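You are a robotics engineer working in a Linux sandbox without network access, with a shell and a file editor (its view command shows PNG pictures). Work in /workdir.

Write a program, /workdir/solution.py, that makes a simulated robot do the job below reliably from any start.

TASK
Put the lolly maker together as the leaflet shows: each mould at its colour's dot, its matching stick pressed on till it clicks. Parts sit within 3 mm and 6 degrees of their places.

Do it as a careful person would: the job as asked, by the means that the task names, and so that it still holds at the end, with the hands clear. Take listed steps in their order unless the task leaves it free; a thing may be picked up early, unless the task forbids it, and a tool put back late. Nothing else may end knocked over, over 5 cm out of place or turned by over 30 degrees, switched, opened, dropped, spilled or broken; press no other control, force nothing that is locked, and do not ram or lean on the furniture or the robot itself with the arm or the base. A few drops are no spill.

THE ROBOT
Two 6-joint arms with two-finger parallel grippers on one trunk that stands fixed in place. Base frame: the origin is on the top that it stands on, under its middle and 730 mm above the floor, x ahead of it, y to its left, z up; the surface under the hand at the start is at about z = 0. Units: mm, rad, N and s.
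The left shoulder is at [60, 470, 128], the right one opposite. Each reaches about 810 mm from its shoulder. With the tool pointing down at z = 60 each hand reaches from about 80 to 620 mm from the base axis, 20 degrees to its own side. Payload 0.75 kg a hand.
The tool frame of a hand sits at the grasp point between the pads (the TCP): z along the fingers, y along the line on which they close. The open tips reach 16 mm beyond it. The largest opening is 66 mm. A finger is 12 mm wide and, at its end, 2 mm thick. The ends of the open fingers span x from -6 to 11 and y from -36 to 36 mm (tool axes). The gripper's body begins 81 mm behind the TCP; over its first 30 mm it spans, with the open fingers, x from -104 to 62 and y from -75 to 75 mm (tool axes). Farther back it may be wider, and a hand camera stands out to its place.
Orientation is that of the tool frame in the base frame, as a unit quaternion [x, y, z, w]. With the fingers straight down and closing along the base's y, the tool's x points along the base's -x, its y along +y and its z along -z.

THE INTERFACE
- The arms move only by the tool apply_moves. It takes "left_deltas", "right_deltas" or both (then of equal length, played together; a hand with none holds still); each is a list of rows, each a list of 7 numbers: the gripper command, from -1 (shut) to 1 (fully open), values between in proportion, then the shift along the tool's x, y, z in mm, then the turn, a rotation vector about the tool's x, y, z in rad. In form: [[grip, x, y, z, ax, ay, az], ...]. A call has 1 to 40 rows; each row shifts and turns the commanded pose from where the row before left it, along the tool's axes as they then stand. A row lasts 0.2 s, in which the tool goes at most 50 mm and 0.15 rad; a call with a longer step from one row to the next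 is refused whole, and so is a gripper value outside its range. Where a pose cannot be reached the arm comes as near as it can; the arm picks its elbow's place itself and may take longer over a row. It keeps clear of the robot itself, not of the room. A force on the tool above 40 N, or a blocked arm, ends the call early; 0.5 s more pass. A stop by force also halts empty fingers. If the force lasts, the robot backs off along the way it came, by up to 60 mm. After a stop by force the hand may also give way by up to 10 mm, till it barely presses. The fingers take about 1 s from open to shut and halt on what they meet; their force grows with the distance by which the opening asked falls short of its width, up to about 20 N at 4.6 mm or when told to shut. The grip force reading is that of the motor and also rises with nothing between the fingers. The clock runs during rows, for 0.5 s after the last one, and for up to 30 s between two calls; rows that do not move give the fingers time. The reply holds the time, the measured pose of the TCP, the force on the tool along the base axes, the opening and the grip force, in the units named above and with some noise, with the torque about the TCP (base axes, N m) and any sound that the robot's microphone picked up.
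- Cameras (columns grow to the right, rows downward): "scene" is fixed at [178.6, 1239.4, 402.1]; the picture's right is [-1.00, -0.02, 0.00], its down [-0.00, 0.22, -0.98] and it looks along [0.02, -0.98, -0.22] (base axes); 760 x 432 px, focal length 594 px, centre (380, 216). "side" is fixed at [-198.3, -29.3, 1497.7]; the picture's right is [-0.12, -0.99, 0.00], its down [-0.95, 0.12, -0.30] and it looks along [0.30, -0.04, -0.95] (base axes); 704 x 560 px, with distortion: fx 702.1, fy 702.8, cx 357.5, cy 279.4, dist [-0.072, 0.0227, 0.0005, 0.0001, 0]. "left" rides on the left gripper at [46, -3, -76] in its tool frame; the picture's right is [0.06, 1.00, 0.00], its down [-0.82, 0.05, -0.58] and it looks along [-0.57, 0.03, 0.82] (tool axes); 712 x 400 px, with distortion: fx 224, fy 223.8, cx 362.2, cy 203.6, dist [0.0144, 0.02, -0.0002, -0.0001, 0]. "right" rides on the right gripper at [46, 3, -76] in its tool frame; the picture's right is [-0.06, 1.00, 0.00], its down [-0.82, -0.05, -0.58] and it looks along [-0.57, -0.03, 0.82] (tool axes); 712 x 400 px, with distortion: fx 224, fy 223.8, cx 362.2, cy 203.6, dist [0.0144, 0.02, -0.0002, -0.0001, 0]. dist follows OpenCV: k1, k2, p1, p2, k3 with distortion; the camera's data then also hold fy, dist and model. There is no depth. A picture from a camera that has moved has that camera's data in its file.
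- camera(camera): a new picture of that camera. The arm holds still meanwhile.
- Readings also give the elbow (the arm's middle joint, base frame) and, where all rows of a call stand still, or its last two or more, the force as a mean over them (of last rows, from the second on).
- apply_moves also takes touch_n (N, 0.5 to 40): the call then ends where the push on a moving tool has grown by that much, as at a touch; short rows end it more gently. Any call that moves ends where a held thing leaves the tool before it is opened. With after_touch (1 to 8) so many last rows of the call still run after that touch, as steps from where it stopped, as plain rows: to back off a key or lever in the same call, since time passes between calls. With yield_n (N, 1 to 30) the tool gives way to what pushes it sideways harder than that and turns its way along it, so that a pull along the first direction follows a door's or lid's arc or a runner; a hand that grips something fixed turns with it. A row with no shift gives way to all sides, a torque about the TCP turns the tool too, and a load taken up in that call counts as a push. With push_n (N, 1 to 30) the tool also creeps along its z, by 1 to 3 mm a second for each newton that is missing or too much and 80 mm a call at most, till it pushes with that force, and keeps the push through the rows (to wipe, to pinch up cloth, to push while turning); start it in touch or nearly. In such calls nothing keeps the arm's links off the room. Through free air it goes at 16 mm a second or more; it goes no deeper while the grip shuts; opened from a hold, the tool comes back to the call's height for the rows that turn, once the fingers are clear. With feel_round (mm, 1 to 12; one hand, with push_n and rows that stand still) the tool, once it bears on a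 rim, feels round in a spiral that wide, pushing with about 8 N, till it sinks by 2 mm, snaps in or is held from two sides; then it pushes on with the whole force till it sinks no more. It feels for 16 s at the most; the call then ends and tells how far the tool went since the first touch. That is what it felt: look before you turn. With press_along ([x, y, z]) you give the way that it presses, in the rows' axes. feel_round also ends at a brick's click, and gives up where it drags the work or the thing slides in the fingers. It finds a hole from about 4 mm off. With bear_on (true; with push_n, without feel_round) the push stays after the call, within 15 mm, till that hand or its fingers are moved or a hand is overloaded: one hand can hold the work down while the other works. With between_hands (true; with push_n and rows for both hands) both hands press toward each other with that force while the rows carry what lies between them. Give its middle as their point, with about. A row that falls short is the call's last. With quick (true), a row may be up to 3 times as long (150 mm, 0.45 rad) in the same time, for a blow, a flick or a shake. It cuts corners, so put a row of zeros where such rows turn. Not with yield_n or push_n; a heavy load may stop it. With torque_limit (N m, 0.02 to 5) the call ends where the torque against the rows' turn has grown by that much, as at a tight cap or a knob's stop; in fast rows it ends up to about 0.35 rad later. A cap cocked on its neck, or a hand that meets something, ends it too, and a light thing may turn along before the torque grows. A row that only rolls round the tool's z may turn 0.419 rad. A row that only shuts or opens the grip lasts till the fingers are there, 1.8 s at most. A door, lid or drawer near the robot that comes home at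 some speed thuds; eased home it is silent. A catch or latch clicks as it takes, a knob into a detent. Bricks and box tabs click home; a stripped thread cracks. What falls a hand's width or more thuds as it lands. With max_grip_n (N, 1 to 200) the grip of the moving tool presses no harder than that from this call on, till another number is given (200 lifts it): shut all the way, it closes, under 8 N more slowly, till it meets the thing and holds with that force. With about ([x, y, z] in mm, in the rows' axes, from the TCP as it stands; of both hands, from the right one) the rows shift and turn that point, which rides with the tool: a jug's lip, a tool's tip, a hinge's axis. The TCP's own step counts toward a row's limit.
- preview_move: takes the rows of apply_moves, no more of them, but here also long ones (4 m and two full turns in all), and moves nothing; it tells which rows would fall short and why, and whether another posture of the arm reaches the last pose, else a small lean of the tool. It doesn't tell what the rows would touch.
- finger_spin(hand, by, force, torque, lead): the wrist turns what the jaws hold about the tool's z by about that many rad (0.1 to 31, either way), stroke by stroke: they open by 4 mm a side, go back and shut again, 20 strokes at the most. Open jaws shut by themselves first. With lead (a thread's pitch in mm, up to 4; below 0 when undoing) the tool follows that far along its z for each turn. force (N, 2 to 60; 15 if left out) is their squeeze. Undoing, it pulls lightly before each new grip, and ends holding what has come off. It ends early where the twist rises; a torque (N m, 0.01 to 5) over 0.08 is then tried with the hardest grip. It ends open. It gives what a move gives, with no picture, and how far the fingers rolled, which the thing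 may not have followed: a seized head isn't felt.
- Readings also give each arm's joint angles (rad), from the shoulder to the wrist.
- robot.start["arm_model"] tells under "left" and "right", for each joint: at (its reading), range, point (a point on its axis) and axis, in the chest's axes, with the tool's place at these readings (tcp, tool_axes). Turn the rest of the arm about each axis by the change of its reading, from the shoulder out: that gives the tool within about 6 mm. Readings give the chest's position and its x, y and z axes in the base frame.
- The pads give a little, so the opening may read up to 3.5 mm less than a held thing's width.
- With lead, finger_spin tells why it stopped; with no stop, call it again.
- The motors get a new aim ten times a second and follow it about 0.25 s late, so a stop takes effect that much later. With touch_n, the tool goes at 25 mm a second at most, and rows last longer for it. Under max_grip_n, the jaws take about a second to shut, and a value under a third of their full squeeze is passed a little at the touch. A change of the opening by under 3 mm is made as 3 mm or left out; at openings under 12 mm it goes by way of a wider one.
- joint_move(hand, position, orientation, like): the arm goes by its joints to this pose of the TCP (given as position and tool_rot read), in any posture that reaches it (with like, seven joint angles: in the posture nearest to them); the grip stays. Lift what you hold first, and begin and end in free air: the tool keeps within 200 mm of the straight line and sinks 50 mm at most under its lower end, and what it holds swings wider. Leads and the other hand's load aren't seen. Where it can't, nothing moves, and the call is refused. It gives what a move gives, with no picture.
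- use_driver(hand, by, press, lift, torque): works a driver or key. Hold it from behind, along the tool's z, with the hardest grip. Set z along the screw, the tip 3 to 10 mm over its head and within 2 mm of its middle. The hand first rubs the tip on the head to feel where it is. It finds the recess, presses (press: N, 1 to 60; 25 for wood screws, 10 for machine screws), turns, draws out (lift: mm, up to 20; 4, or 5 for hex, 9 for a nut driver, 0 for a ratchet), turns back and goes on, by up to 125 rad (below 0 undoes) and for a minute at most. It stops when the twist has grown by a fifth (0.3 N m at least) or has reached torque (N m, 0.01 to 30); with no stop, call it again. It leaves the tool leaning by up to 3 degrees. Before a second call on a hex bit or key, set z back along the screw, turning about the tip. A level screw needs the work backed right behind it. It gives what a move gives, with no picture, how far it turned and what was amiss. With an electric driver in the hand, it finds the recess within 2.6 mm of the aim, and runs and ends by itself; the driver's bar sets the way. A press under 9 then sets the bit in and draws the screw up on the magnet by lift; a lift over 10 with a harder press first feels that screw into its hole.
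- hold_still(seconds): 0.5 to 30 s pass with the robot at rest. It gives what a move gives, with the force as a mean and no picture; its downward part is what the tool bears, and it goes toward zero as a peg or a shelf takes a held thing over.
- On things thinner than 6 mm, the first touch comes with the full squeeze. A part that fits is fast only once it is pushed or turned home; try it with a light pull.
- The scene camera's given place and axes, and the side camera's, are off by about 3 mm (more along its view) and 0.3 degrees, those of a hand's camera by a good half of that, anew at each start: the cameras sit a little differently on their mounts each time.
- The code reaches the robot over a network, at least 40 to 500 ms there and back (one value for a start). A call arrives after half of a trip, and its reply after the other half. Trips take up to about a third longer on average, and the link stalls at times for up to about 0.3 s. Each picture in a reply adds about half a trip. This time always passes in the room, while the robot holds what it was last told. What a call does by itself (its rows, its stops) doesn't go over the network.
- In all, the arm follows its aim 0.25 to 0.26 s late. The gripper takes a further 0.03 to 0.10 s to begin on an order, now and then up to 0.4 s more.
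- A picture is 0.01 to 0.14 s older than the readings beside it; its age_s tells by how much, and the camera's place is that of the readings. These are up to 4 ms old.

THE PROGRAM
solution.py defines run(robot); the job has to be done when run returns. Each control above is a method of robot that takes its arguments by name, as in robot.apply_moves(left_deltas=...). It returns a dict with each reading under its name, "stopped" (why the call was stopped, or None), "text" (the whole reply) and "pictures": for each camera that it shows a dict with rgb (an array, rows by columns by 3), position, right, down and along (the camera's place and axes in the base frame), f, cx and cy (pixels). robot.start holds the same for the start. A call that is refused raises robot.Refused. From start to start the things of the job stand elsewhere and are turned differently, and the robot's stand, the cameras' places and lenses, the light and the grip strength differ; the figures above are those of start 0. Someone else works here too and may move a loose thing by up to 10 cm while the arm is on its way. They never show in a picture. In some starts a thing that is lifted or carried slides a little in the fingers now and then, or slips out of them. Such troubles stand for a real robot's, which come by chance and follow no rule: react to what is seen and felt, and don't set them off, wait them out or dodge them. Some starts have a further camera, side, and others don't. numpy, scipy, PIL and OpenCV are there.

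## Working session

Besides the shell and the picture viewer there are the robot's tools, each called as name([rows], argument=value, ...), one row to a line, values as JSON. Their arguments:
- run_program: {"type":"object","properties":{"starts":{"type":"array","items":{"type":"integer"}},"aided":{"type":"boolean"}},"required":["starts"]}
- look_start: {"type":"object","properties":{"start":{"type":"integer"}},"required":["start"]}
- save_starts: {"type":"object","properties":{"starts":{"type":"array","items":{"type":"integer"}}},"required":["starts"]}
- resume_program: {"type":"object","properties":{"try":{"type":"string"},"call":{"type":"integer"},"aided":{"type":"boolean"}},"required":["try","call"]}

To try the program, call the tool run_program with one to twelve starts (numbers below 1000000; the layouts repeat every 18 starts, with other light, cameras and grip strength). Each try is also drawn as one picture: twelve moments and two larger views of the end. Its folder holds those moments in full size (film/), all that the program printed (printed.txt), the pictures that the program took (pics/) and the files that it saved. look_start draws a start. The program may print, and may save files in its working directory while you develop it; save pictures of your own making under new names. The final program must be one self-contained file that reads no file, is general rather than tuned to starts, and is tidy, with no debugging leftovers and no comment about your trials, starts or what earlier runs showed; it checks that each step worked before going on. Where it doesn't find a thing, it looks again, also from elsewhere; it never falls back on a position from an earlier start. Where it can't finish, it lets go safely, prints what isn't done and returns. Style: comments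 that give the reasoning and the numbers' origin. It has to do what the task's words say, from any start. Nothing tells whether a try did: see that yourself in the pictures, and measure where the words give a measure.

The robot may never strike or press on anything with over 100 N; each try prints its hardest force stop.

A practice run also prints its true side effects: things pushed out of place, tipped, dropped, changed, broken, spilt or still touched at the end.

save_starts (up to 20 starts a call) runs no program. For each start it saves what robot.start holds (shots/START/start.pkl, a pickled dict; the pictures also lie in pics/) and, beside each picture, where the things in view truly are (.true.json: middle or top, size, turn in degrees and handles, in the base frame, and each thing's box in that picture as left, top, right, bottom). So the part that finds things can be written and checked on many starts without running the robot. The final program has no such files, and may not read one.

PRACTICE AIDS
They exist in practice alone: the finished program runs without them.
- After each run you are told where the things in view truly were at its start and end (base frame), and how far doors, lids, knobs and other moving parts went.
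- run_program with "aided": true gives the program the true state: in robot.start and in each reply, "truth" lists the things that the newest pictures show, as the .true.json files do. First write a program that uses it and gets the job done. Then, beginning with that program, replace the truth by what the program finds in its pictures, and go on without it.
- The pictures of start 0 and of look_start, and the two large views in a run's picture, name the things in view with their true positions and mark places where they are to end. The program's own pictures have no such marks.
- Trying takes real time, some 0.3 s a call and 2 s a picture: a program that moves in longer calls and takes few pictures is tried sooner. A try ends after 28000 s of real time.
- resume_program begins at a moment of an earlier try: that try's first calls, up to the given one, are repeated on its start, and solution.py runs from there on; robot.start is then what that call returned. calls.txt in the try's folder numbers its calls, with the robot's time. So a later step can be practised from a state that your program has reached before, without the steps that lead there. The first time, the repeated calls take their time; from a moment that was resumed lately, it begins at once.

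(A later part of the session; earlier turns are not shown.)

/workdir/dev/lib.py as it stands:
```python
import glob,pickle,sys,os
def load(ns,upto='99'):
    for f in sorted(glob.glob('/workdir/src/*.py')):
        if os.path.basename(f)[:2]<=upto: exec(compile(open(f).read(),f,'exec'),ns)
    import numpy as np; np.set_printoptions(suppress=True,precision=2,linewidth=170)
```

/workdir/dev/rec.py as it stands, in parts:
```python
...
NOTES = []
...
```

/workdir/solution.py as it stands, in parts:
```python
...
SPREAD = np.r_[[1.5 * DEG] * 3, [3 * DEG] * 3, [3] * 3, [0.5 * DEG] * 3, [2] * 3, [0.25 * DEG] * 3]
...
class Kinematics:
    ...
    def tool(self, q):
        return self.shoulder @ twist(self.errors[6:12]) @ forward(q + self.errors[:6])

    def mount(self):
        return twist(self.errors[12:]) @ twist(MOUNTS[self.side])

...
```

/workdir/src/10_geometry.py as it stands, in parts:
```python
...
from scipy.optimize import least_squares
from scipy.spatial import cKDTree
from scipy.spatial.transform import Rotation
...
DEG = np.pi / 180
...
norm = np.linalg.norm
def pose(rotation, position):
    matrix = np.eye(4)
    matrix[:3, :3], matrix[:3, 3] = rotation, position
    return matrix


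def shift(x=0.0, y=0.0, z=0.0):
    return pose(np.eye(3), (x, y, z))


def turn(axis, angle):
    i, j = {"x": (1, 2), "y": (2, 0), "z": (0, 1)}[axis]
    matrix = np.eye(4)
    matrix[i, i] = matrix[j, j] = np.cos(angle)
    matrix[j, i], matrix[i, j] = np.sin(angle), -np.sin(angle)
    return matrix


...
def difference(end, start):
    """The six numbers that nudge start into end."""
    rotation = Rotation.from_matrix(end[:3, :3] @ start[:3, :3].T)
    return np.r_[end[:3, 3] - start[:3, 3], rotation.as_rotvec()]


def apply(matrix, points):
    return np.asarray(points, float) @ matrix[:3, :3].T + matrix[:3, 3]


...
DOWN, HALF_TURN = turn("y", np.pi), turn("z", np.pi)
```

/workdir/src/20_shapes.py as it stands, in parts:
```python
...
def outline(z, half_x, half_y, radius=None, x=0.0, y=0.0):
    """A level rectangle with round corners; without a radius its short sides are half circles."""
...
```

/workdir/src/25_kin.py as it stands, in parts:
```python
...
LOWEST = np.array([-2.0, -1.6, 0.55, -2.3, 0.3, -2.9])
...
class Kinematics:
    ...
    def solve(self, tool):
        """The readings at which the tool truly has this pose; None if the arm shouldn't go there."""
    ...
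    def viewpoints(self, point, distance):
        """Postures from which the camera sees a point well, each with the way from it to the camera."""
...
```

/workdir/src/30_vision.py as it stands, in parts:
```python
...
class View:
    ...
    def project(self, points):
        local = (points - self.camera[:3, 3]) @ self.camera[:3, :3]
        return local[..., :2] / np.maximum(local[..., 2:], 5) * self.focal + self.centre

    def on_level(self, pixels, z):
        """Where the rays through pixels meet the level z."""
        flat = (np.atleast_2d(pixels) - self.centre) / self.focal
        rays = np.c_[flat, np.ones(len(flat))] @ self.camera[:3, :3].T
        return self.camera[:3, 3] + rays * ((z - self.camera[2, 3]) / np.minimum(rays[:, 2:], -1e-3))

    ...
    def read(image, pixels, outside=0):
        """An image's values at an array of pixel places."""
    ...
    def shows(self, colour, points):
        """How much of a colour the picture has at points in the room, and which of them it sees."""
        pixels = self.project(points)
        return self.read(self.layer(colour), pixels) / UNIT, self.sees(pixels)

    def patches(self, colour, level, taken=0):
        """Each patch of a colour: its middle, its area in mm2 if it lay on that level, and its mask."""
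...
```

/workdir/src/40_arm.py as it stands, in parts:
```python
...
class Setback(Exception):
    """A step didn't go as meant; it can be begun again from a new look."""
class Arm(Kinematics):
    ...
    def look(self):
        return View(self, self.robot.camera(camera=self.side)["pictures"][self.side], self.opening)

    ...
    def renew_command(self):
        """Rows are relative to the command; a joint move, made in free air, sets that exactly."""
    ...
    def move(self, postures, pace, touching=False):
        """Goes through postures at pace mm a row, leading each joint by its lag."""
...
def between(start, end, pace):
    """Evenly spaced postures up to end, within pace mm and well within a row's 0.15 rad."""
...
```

```bash
cd /workdir; cat > src/45_room.py <<'E'
# ------------------------------------------------------------------------------------------------
# Keeping clear of things.
# ------------------------------------------------------------------------------------------------

def box(xs, ys, zs):
    return np.array(list(itertools.product(xs, ys, zs)), float)


# The hand behind its fingers, in the tool frame: the rail, the camera, the bracket across from it
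# and the wrist. They fill the outline that the robot's description gives.
HAND_BODY = [box((-25, 25), (-76, 76), (-111, -55)), box((25, 64), (-25, 25), (-115, -68)),
             box((-107, -25), (-28, 28), (-150, -98)), box((-42, 42), (-42, 42), (-245, -111))]
BODY_PLANES = [ConvexHull(corners).equations for corners in HAND_BODY]
FINGER_PLANES = [ConvexHull(corners).equations for corners in (FINGER, KNUCKLE)]
TRAY_RIM = 9.0
# More room than this makes no difference.
AMPLE = 30.0


class Room:
    """Measures how far a hand and its load stay from a cloud of points and from the floor."""

    def __init__(self, points, floor):
        self.points, self.floor = points, floor
        self.tree = cKDTree(points)

    def round_hand(self, tool, opening):
        local = (self.points - tool[:3, 3]) @ tool[:3, :3]
        local = local[(np.abs(local - [-21, 0, -115]) < np.add([86, 76, 131], AMPLE)).all(1)]
        # Both fingers are checked as one, by folding the points over the hand's middle plane.
        folded = np.c_[local[:, 0], np.abs(local[:, 1]) - opening / 2, local[:, 2]]
        gaps = [(points @ planes[:, :3].T + planes[:, 3]).max(1).min(initial=AMPLE)
                for points, pieces in ((local, BODY_PLANES), (folded, FINGER_PLANES)) for planes in pieces]
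        finger = FINGER + [0, opening / 2, 0]
        corners = apply(tool, np.vstack([finger, finger * [1, -1, 1], *HAND_BODY]))
        return min(*gaps, np.min(corners[:, 2] - self.floor(corners)))

    def round_load(self, points):
        return min(self.tree.query(points, distance_upper_bound=AMPLE)[0].min(), AMPLE)


E
sed -i 's/from scipy.spatial import cKDTree/from scipy.spatial import ConvexHull, cKDTree/' src/10_geometry.py
cat > src/50_scene.py <<'E'
# ------------------------------------------------------------------------------------------------
# What is where on the table.
# ------------------------------------------------------------------------------------------------

# The table is mapped in cells of 4 mm.
CELL, MAP_CORNER, MAP_SIZE = 4.0, np.array([40.0, -780.0]), (160, 390)
CELLS = np.dstack([*(MAP_CORNER[:, None, None] + CELL * np.indices(MAP_SIZE)), np.zeros(MAP_SIZE)])
# Nothing but the leaflet stands higher than a stick in its holder.
TALLEST = 120.0
# The robot's own camera pole, and the foot plate and turret of each arm.
ROBOT = np.vstack([outline(z, radius, radius, x=x, y=y)
                   for x, y, radius, top in ((0, 0, 50, 500), (60, 470, 105, 20), (60, 470, 75, 190),
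                                             (60, -470, 105, 20), (60, -470, 75, 190))
                   for z in np.arange(top, 0, -15)])


def dots_in(view, orders):
    """The longest row of the base's dots in a picture: its colour order, and the dots' slots and pixels."""
    # A dot has 172 mm2; moulds and sticks are larger and the leaflet's drawings smaller.
    spots = [(colour, pixel, view.on_level(pixel, PLATE_TOP)[0]) for colour in HUES
             for pixel, area, mask in view.patches(colour, PLATE_TOP)
             if 115 < area < 250 and not np.any(mask & view.blind)]
    best = (None, [], [])
    for order, (a, b) in itertools.product(orders, itertools.combinations(spots, 2)):
        slots = order.index(b[0]) - order.index(a[0])
        if slots and abs(norm(b[2] - a[2]) / abs(slots) - PITCH) < 0.15 * PITCH:
            step = (b[2] - a[2]) / slots
            row = [(order.index(colour), pixel) for colour, pixel, point in spots
                   if norm(point - a[2] - step * (order.index(colour) - order.index(a[0]))) < 7]
            if len(row) > max(2, len(best[1])):
                best = (order, *map(np.array, zip(*row)))
    return best


def base_at(view, slots, pixels):
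    """The base's pose from some of its dots."""
    (step_x, step_y, _), middle = np.polyfit(slots - 2, view.on_level(pixels, PLATE_TOP), 1)
    return shift(*middle[:2]) @ turn("z", np.arctan2(step_y, step_x)) @ shift(y=-DOT_SIDE)


def flat_pose(x, y, heading):
    return shift(x, y) @ turn("z", heading)


class Scene:
    def __init__(self):
        self.things, self.fixtures = [], ROBOT
        self.wood, self.looks = np.zeros(MAP_SIZE), np.zeros(MAP_SIZE)
        self.surveyed = False

    def cloud(self, *but):
        return np.vstack([self.fixtures] + [thing.points() for thing in self.things
                                            if thing.place is not None and thing not in but])

    def floor(self, points):
        """How high the floor may be under points: bare table, a tray, or not yet known."""
        if not self.surveyed:
            return TALLEST
        cell = np.clip(np.round((points[:, :2] - MAP_CORNER) / CELL).astype(int), 0, np.subtract(MAP_SIZE, 1))
        return np.where(self.bare[cell[:, 0], cell[:, 1]], 0, TRAY_RIM)

    def room(self, *but):
        return Room(self.cloud(*but), self.floor)


E
cat > src/60_job.py <<'E'
# ------------------------------------------------------------------------------------------------
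# The job.
# ------------------------------------------------------------------------------------------------

class Job:
    def __init__(self, robot):
        self.arms = [Arm(robot, "right"), Arm(robot, "left")]
        self.scene = Scene()
        self.order = None

    def travel(self, arm, goal):
        """Takes an arm through free air to a posture, as high over things as that needs."""
        arm.renew_command()
        room = self.scene.room()

        def gap(q):
            return room.round_hand(arm.tool(q), arm.opening)

        ends = [(arm.tool(q)[:3, 3], gap(q)) for q in (arm.joints, goal)]
        best, best_spare = None, -np.inf
        # Leaning the shoulder back raises the hand, and can be done at any reach.
        for lifts in sorted(itertools.product((0, 0.1, 0.22, 0.4), repeat=2), key=sum):
            corners = [arm.joints, *(np.maximum(q - [0, lift, 0, 0, 0, 0], LOWEST)
                                     for q, lift in zip((arm.joints, goal), lifts)), goal]
            # The room asked for grows from what the two ends have.
            spare = min(gap(q) - min(20, *(0.8 * end_gap + 0.12 * norm(arm.tool(q)[:3, 3] - end)
                                           for end, end_gap in ends))
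                        for a, b in zip(corners, corners[1:]) for q in between(a, b, 15))
            if spare > best_spare:
                best, best_spare = corners, spare
            if spare > -1:
                break
        if best_spare < -8:
            raise Setback("there is no clear way")
        arm.move([b for a, b in zip(best, best[1:]) if b is not a and np.any(a != b)] or [goal], 35)

    def park(self, arm):
        self.travel(arm, arm.solve(shift(300, 480 * arm.sign, 260) @ DOWN))

    def sweep(self, arm):
        """Pictures of an arm's half of the table, from the middle outward."""
        stops = [(230, -10), (335, -5), (370, 15)]
        for y in (110, 330, 550):
            for x, lean in stops:
                self.travel(arm, arm.solve(shift(x, y * arm.sign, 225) @ turn("y", -lean * DEG) @ DOWN))
                yield arm.look()
            stops.reverse()

    def first_sight_of_base(self):
        """Reads the dots' order; returns the base's rough pose."""
        for arm, other in itertools.permutations(self.arms):
            self.park(other)
            for view in self.sweep(arm):
                order, slots, pixels = dots_in(view, list(itertools.permutations(HUES)))
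                if len(slots) == 5:
                    # A row reads the same from either end, but the plate lies on one side of it only.
                    sides = [base_at(view, s, pixels) for s in (slots, 4 - slots)]
                    wood = [view.shows("wood", apply(side, DOT_PLACES * [1, -0.3, 1]))[0].mean() for side in sides]
                    self.order = order if wood[0] < wood[1] else order[::-1]
                    return sides[int(np.argmin(wood))]
        raise Setback("the base isn't in sight")

    def calibrate(self):
        """Finds the arms' errors from pictures of the base's dots, taken in very unlike postures."""
        for arm in self.arms:
            arm.errors = np.zeros(18)
        base, sightings = self.first_sight_of_base(), []
        right, left = self.arms
        # The first arm looks again at the end, which would show if the base was moved meanwhile.
        for arm, other, count in ((right, left, 9), (left, right, 9), (right, left, 2)):
            self.park(other)
            postures = np.array([q for distance in (210, 270, 340)
                                 for q, _ in arm.viewpoints(apply(base, DOT_PLACES[2]), distance)
                                 if arm.tool(q)[2, 3] > TALLEST + 50 and arm.tool(q)[0, 3] < 380
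                                 and self.scene.room().round_hand(arm.tool(q), WIDE_OPEN) > 25])
            chosen = [view.joints for view, _, _ in sightings if view.arm is arm] or [arm.joints]
            tour = []
            for _ in range(count):
                unlike = norm((postures[:, None] - (chosen + tour)) * [3, 2, 2, 1, 1.5, 0.7], axis=2).min(1)
                tour.append(postures[np.argmax(unlike)])
            while tour:
                self.travel(arm, tour.pop(int(np.argmin(norm(np.array(tour) - arm.joints, axis=1)))))
                view = arm.look()
                _, slots, pixels = dots_in(view, [self.order])
                if len(slots):
                    sightings.append((view, slots, pixels))
        misses = self.adjust(base, sightings)
        return misses

    def adjust(self, base, sightings):
        """Fits both arms' errors and the base's pose; returns how far each picture is off, in pixels."""
        def residuals(numbers):
            for arm, errors in zip(self.arms, numbers[3:].reshape(2, 18)):
                arm.errors = errors * SPREAD
            dots = apply(base @ flat_pose(*(numbers[:3] * [20, 20, 0.05])), DOT_PLACES)
            rows = []
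            for view, slots, pixels in sightings:
                view.camera = view.arm.tool(view.joints) @ view.arm.mount()
                rows.append((view.project(dots[slots]) - pixels).ravel())
            return rows

        # A dot's middle is good to about 0.3 pixels.
        best = least_squares(lambda numbers: np.r_[np.concatenate(residuals(numbers)) / 0.3, numbers[3:]],
                             np.zeros(39), loss="soft_l1", f_scale=2)
        return np.array([np.abs(row).max() for row in residuals(best.x)])


E
cat > dev/e5.py <<'E'
def run(robot):
    job=Job(robot)
    m=job.calibrate(); print(len(m),np.round(m,2).tolist(),job.order)
    for a in job.arms: print(a.side,(a.errors/SPREAD).round(1).tolist())
    NOTES.append(('cal',{a.side:a.errors.copy() for a in job.arms},len(robot.log)))
    for arm,other in itertools.permutations(job.arms):
        job.park(other); list(job.sweep(arm))
E
cat > build.sh <<'E'
#!/bin/bash
# build.sh [extra dev files]: concatenates src into solution.py
cd /workdir; cat src/*.py "$@" > solution.py; python3 -c "import ast;ast.parse(open('solution.py').read())"
E
chmod +x build.sh; ./build.sh dev/e5.py dev/rec.py
cat > dev/fake.py <<'E'
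# kinematic stand-in for dry runs (no pictures)
import numpy as np
class FakeRobot:
    class Refused(Exception): pass
    def __init__(s,ns,start):
        s.ns=ns; s.start=start; s.reply=dict(start); s.C={}; s.rows=0; s.calls=0
        for h in('left','right'): s.C[h]=ns['pose'](ns['Rotation'].from_quat(start[h+'_tool_rot']).as_matrix(),start[h+'_position'])
    def upd(s,h):
        ns=s.ns; q=ns['inverse'](ns['shift'](-60,-470 if h=='left' else 470,-128)@s.C[h]); assert q is not None
        if h=='left': q=q*[-1,1,1,-1,1,-1]
        s.reply=dict(s.reply); s.reply[h+'_joint angles']=list(np.insert(q,2,0)); s.reply['stopped']=None; s.calls+=1; return s.reply
    def joint_move(s,hand,position,orientation,like=None):
        s.C[hand]=s.ns['pose'](s.ns['Rotation'].from_quat(orientation).as_matrix(),position); return s.upd(hand)
    def apply_moves(s,left_deltas=None,right_deltas=None,**kw):
        h='left' if left_deltas else 'right'; R=left_deltas or right_deltas; assert 1<=len(R)<=40
        for r in R:
            assert np.linalg.norm(r[1:4])<=50 and np.linalg.norm(r[4:])<=.15,r
            s.C[h]=s.C[h]@s.ns['twist'](r[1:]); s.rows+=1
        s.reply=dict(s.reply); s.reply[h+'_opening']=33*(r[0]+1)
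        return s.upd(h)
E
python3 - <<'E'
import sys,time; sys.path.insert(0,'/workdir/dev')
import lib,pickle; lib.load(globals())
from fake import FakeRobot
for n in (0,3,8,9):
    st=pickle.load(open(f'shots/{n}/start.pkl','rb')); r=FakeRobot(globals(),st); job=Job(r)
    import json; tr={t['name']:t for f in glob.glob(f'shots/{n}/pics/*.true.json') for t in json.load(open(f))['things']} if (glob:=__import__('glob')) else 0
    b=tr['lolly maker base']; base=flat_pose(*b['centre'][:2],b['yaw']*DEG)
    Arm.look=lambda a: print('   ',a.side,a.pose()[:3,3].round(),a.joints) if n in(9,) else None
    job.first_sight_of_base=lambda: base
    dots_in=lambda v,o:(None,[],[]); job.adjust=lambda *a:None
    t=time.time(); job.calibrate(); print(n,time.time()-t,r.rows,r.calls)
for arm,other in itertools.permutations(job.arms):
    job.park(other); list(job.sweep(arm))
E
```

```text
0 1.254572868347168 424 28
3 0.8906569480895996 441 28
8 0.7387118339538574 467 27
    right [ 346. -395.  188.] [-0.15  0.13  1.81  0.66  1.86  1.46]
    right [ 194. -416.  205.] [-0.72 -0.83  2.49  0.72  1.77  2.53]
    right [ 154. -341.  254.] [ 0.71 -1.07  2.32  0.19  1.33  2.25]
    right [ 119. -356.  221.] [ 1.97 -1.13  2.43 -0.51  1.61  1.1 ]
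    right [ 223. -134.  173.] [ 1.22  0.41  1.29 -0.2   1.97  2.76]
    right [ 148. -190.  180.] [ 1.58 -0.06  1.91 -0.48  1.59 -1.53]
    right [ 195. -309.  195.] [ 0.75 -0.81  2.39  0.14  1.12 -2.38]
    right [ 207. -403.  218.] [-0.38 -0.8   2.37  0.63  1.64 -2.66]
    right [ 339. -350.  222.] [ 0.13 -0.    1.7   0.44  1.79 -2.21]
    left [248. -80. 221.] [-1.11  0.45  1.09 -0.45  1.12 -0.16]
    left [228. -84. 240.] [-1.21  0.41  1.08 -0.21  1.1   0.4 ]
    left [ 228. -135.  172.] [-1.25  0.64  0.91 -0.19  1.07  0.37]
    left [206. -79. 229.] [-1.31  0.3   1.3  -0.01  0.88  0.99]
    left [ 203. -153.  181.] [-1.36  0.69  0.77  0.04  1.13  2.53]
    left [256. -61. 209.] [-1.03  0.36  1.35 -0.7   0.95 -0.67]
    left [245. -47. 194.] [-1.03  0.25  1.64 -0.95  0.7  -1.17]
    left [223. -41. 189.] [-1.13  0.15  1.82 -1.05  0.42 -1.88]
    left [ 224. -118.  242.] [-1.24  0.56  0.82 -0.2   1.2  -2.79]
    right [ 119. -357.  223.] [ 1.97 -1.15  2.43 -0.51  1.6   1.1 ]
    right [ 222. -134.  171.] [ 1.22  0.41  1.3  -0.2   1.96  2.76]
9 0.6319022178649902 385 26
    right [ 229. -112.  232.] [1.05 0.17 1.35 0.15 1.69 1.07]
    right [ 335. -110.  225.] [0.89 0.38 1.06 0.07 1.76 0.9 ]
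    right [ 369. -111.  234.] [ 0.95  0.28  1.21 -0.21  1.48  0.95]
    right [ 368. -331.  231.] [ 0.5  -0.23  1.84 -0.13  1.29  0.52]
    right [ 335. -330.  225.] [ 0.45 -0.12  1.72  0.04  1.62  0.45]
    right [ 229. -331.  229.] [ 0.6  -0.38  1.96  0.1   1.69  0.6 ]
    right [ 228. -549.  228.] [-0.37 -0.48  2.04 -0.06  1.73 -0.38]
    right [ 335. -550.  225.] [-0.27 -0.18  1.79 -0.02  1.62 -0.27]
    right [ 368. -549.  231.] [-0.3  -0.31  1.91  0.08  1.27 -0.31]
    left [230. 110. 225.] [-1.05  0.19  1.35 -0.15  1.69 -1.07]
    left [335. 110. 225.] [-0.89  0.38  1.06 -0.07  1.76 -0.9 ]
    left [369. 111. 234.] [-0.95  0.28  1.21  0.21  1.48 -0.95]
    left [368. 331. 231.] [-0.5  -0.23  1.84  0.13  1.29 -0.52]
    left [335. 330. 225.] [-0.45 -0.12  1.72 -0.04  1.62 -0.45]
    left [229. 331. 229.] [-0.6  -0.38  1.96 -0.1   1.69 -0.6 ]
    left [228. 549. 228.] [ 0.37 -0.48  2.04  0.06  1.73  0.38]
    left [335. 550. 225.] [ 0.27 -0.18  1.79  0.02  1.62  0.27]
    left [368. 549. 231.] [ 0.3  -0.31  1.91 -0.08  1.27  0.31]
```

```bash
cd /workdir; python3 - <<'E'
s=open('src/50_scene.py').read()
s=s.replace("            return TALLEST\n","            return np.interp(points[:, 0], (490, 580), (TALLEST, LEAFLET_TOP))\n")
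s=s.replace("# Nothing but the leaflet stands higher than a stick in its holder.\nTALLEST = 120.0","# Nothing stands higher than a stick in its holder, but for the leaflet at the back of the table.\nTALLEST, LEAFLET_TOP = 120.0, 265.0")
open('src/50_scene.py','w').write(s)
s=open('src/60_job.py').read()
s=s.replace("""                                 if arm.tool(q)[2, 3] > TALLEST + 50 and arm.tool(q)[0, 3] < 380
                                 and self.scene.room().round_hand(arm.tool(q), WIDE_OPEN) > 25])""","""                                 if room.round_hand(arm.tool(q), WIDE_OPEN) >= AMPLE])""")
s=s.replace("        right, left = self.arms\n","        (right, left), room = self.arms, self.scene.room()\n")
open('src/60_job.py','w').write(s)
E
./build.sh dev/e5.py dev/rec.py
```

```text
(no output)
```

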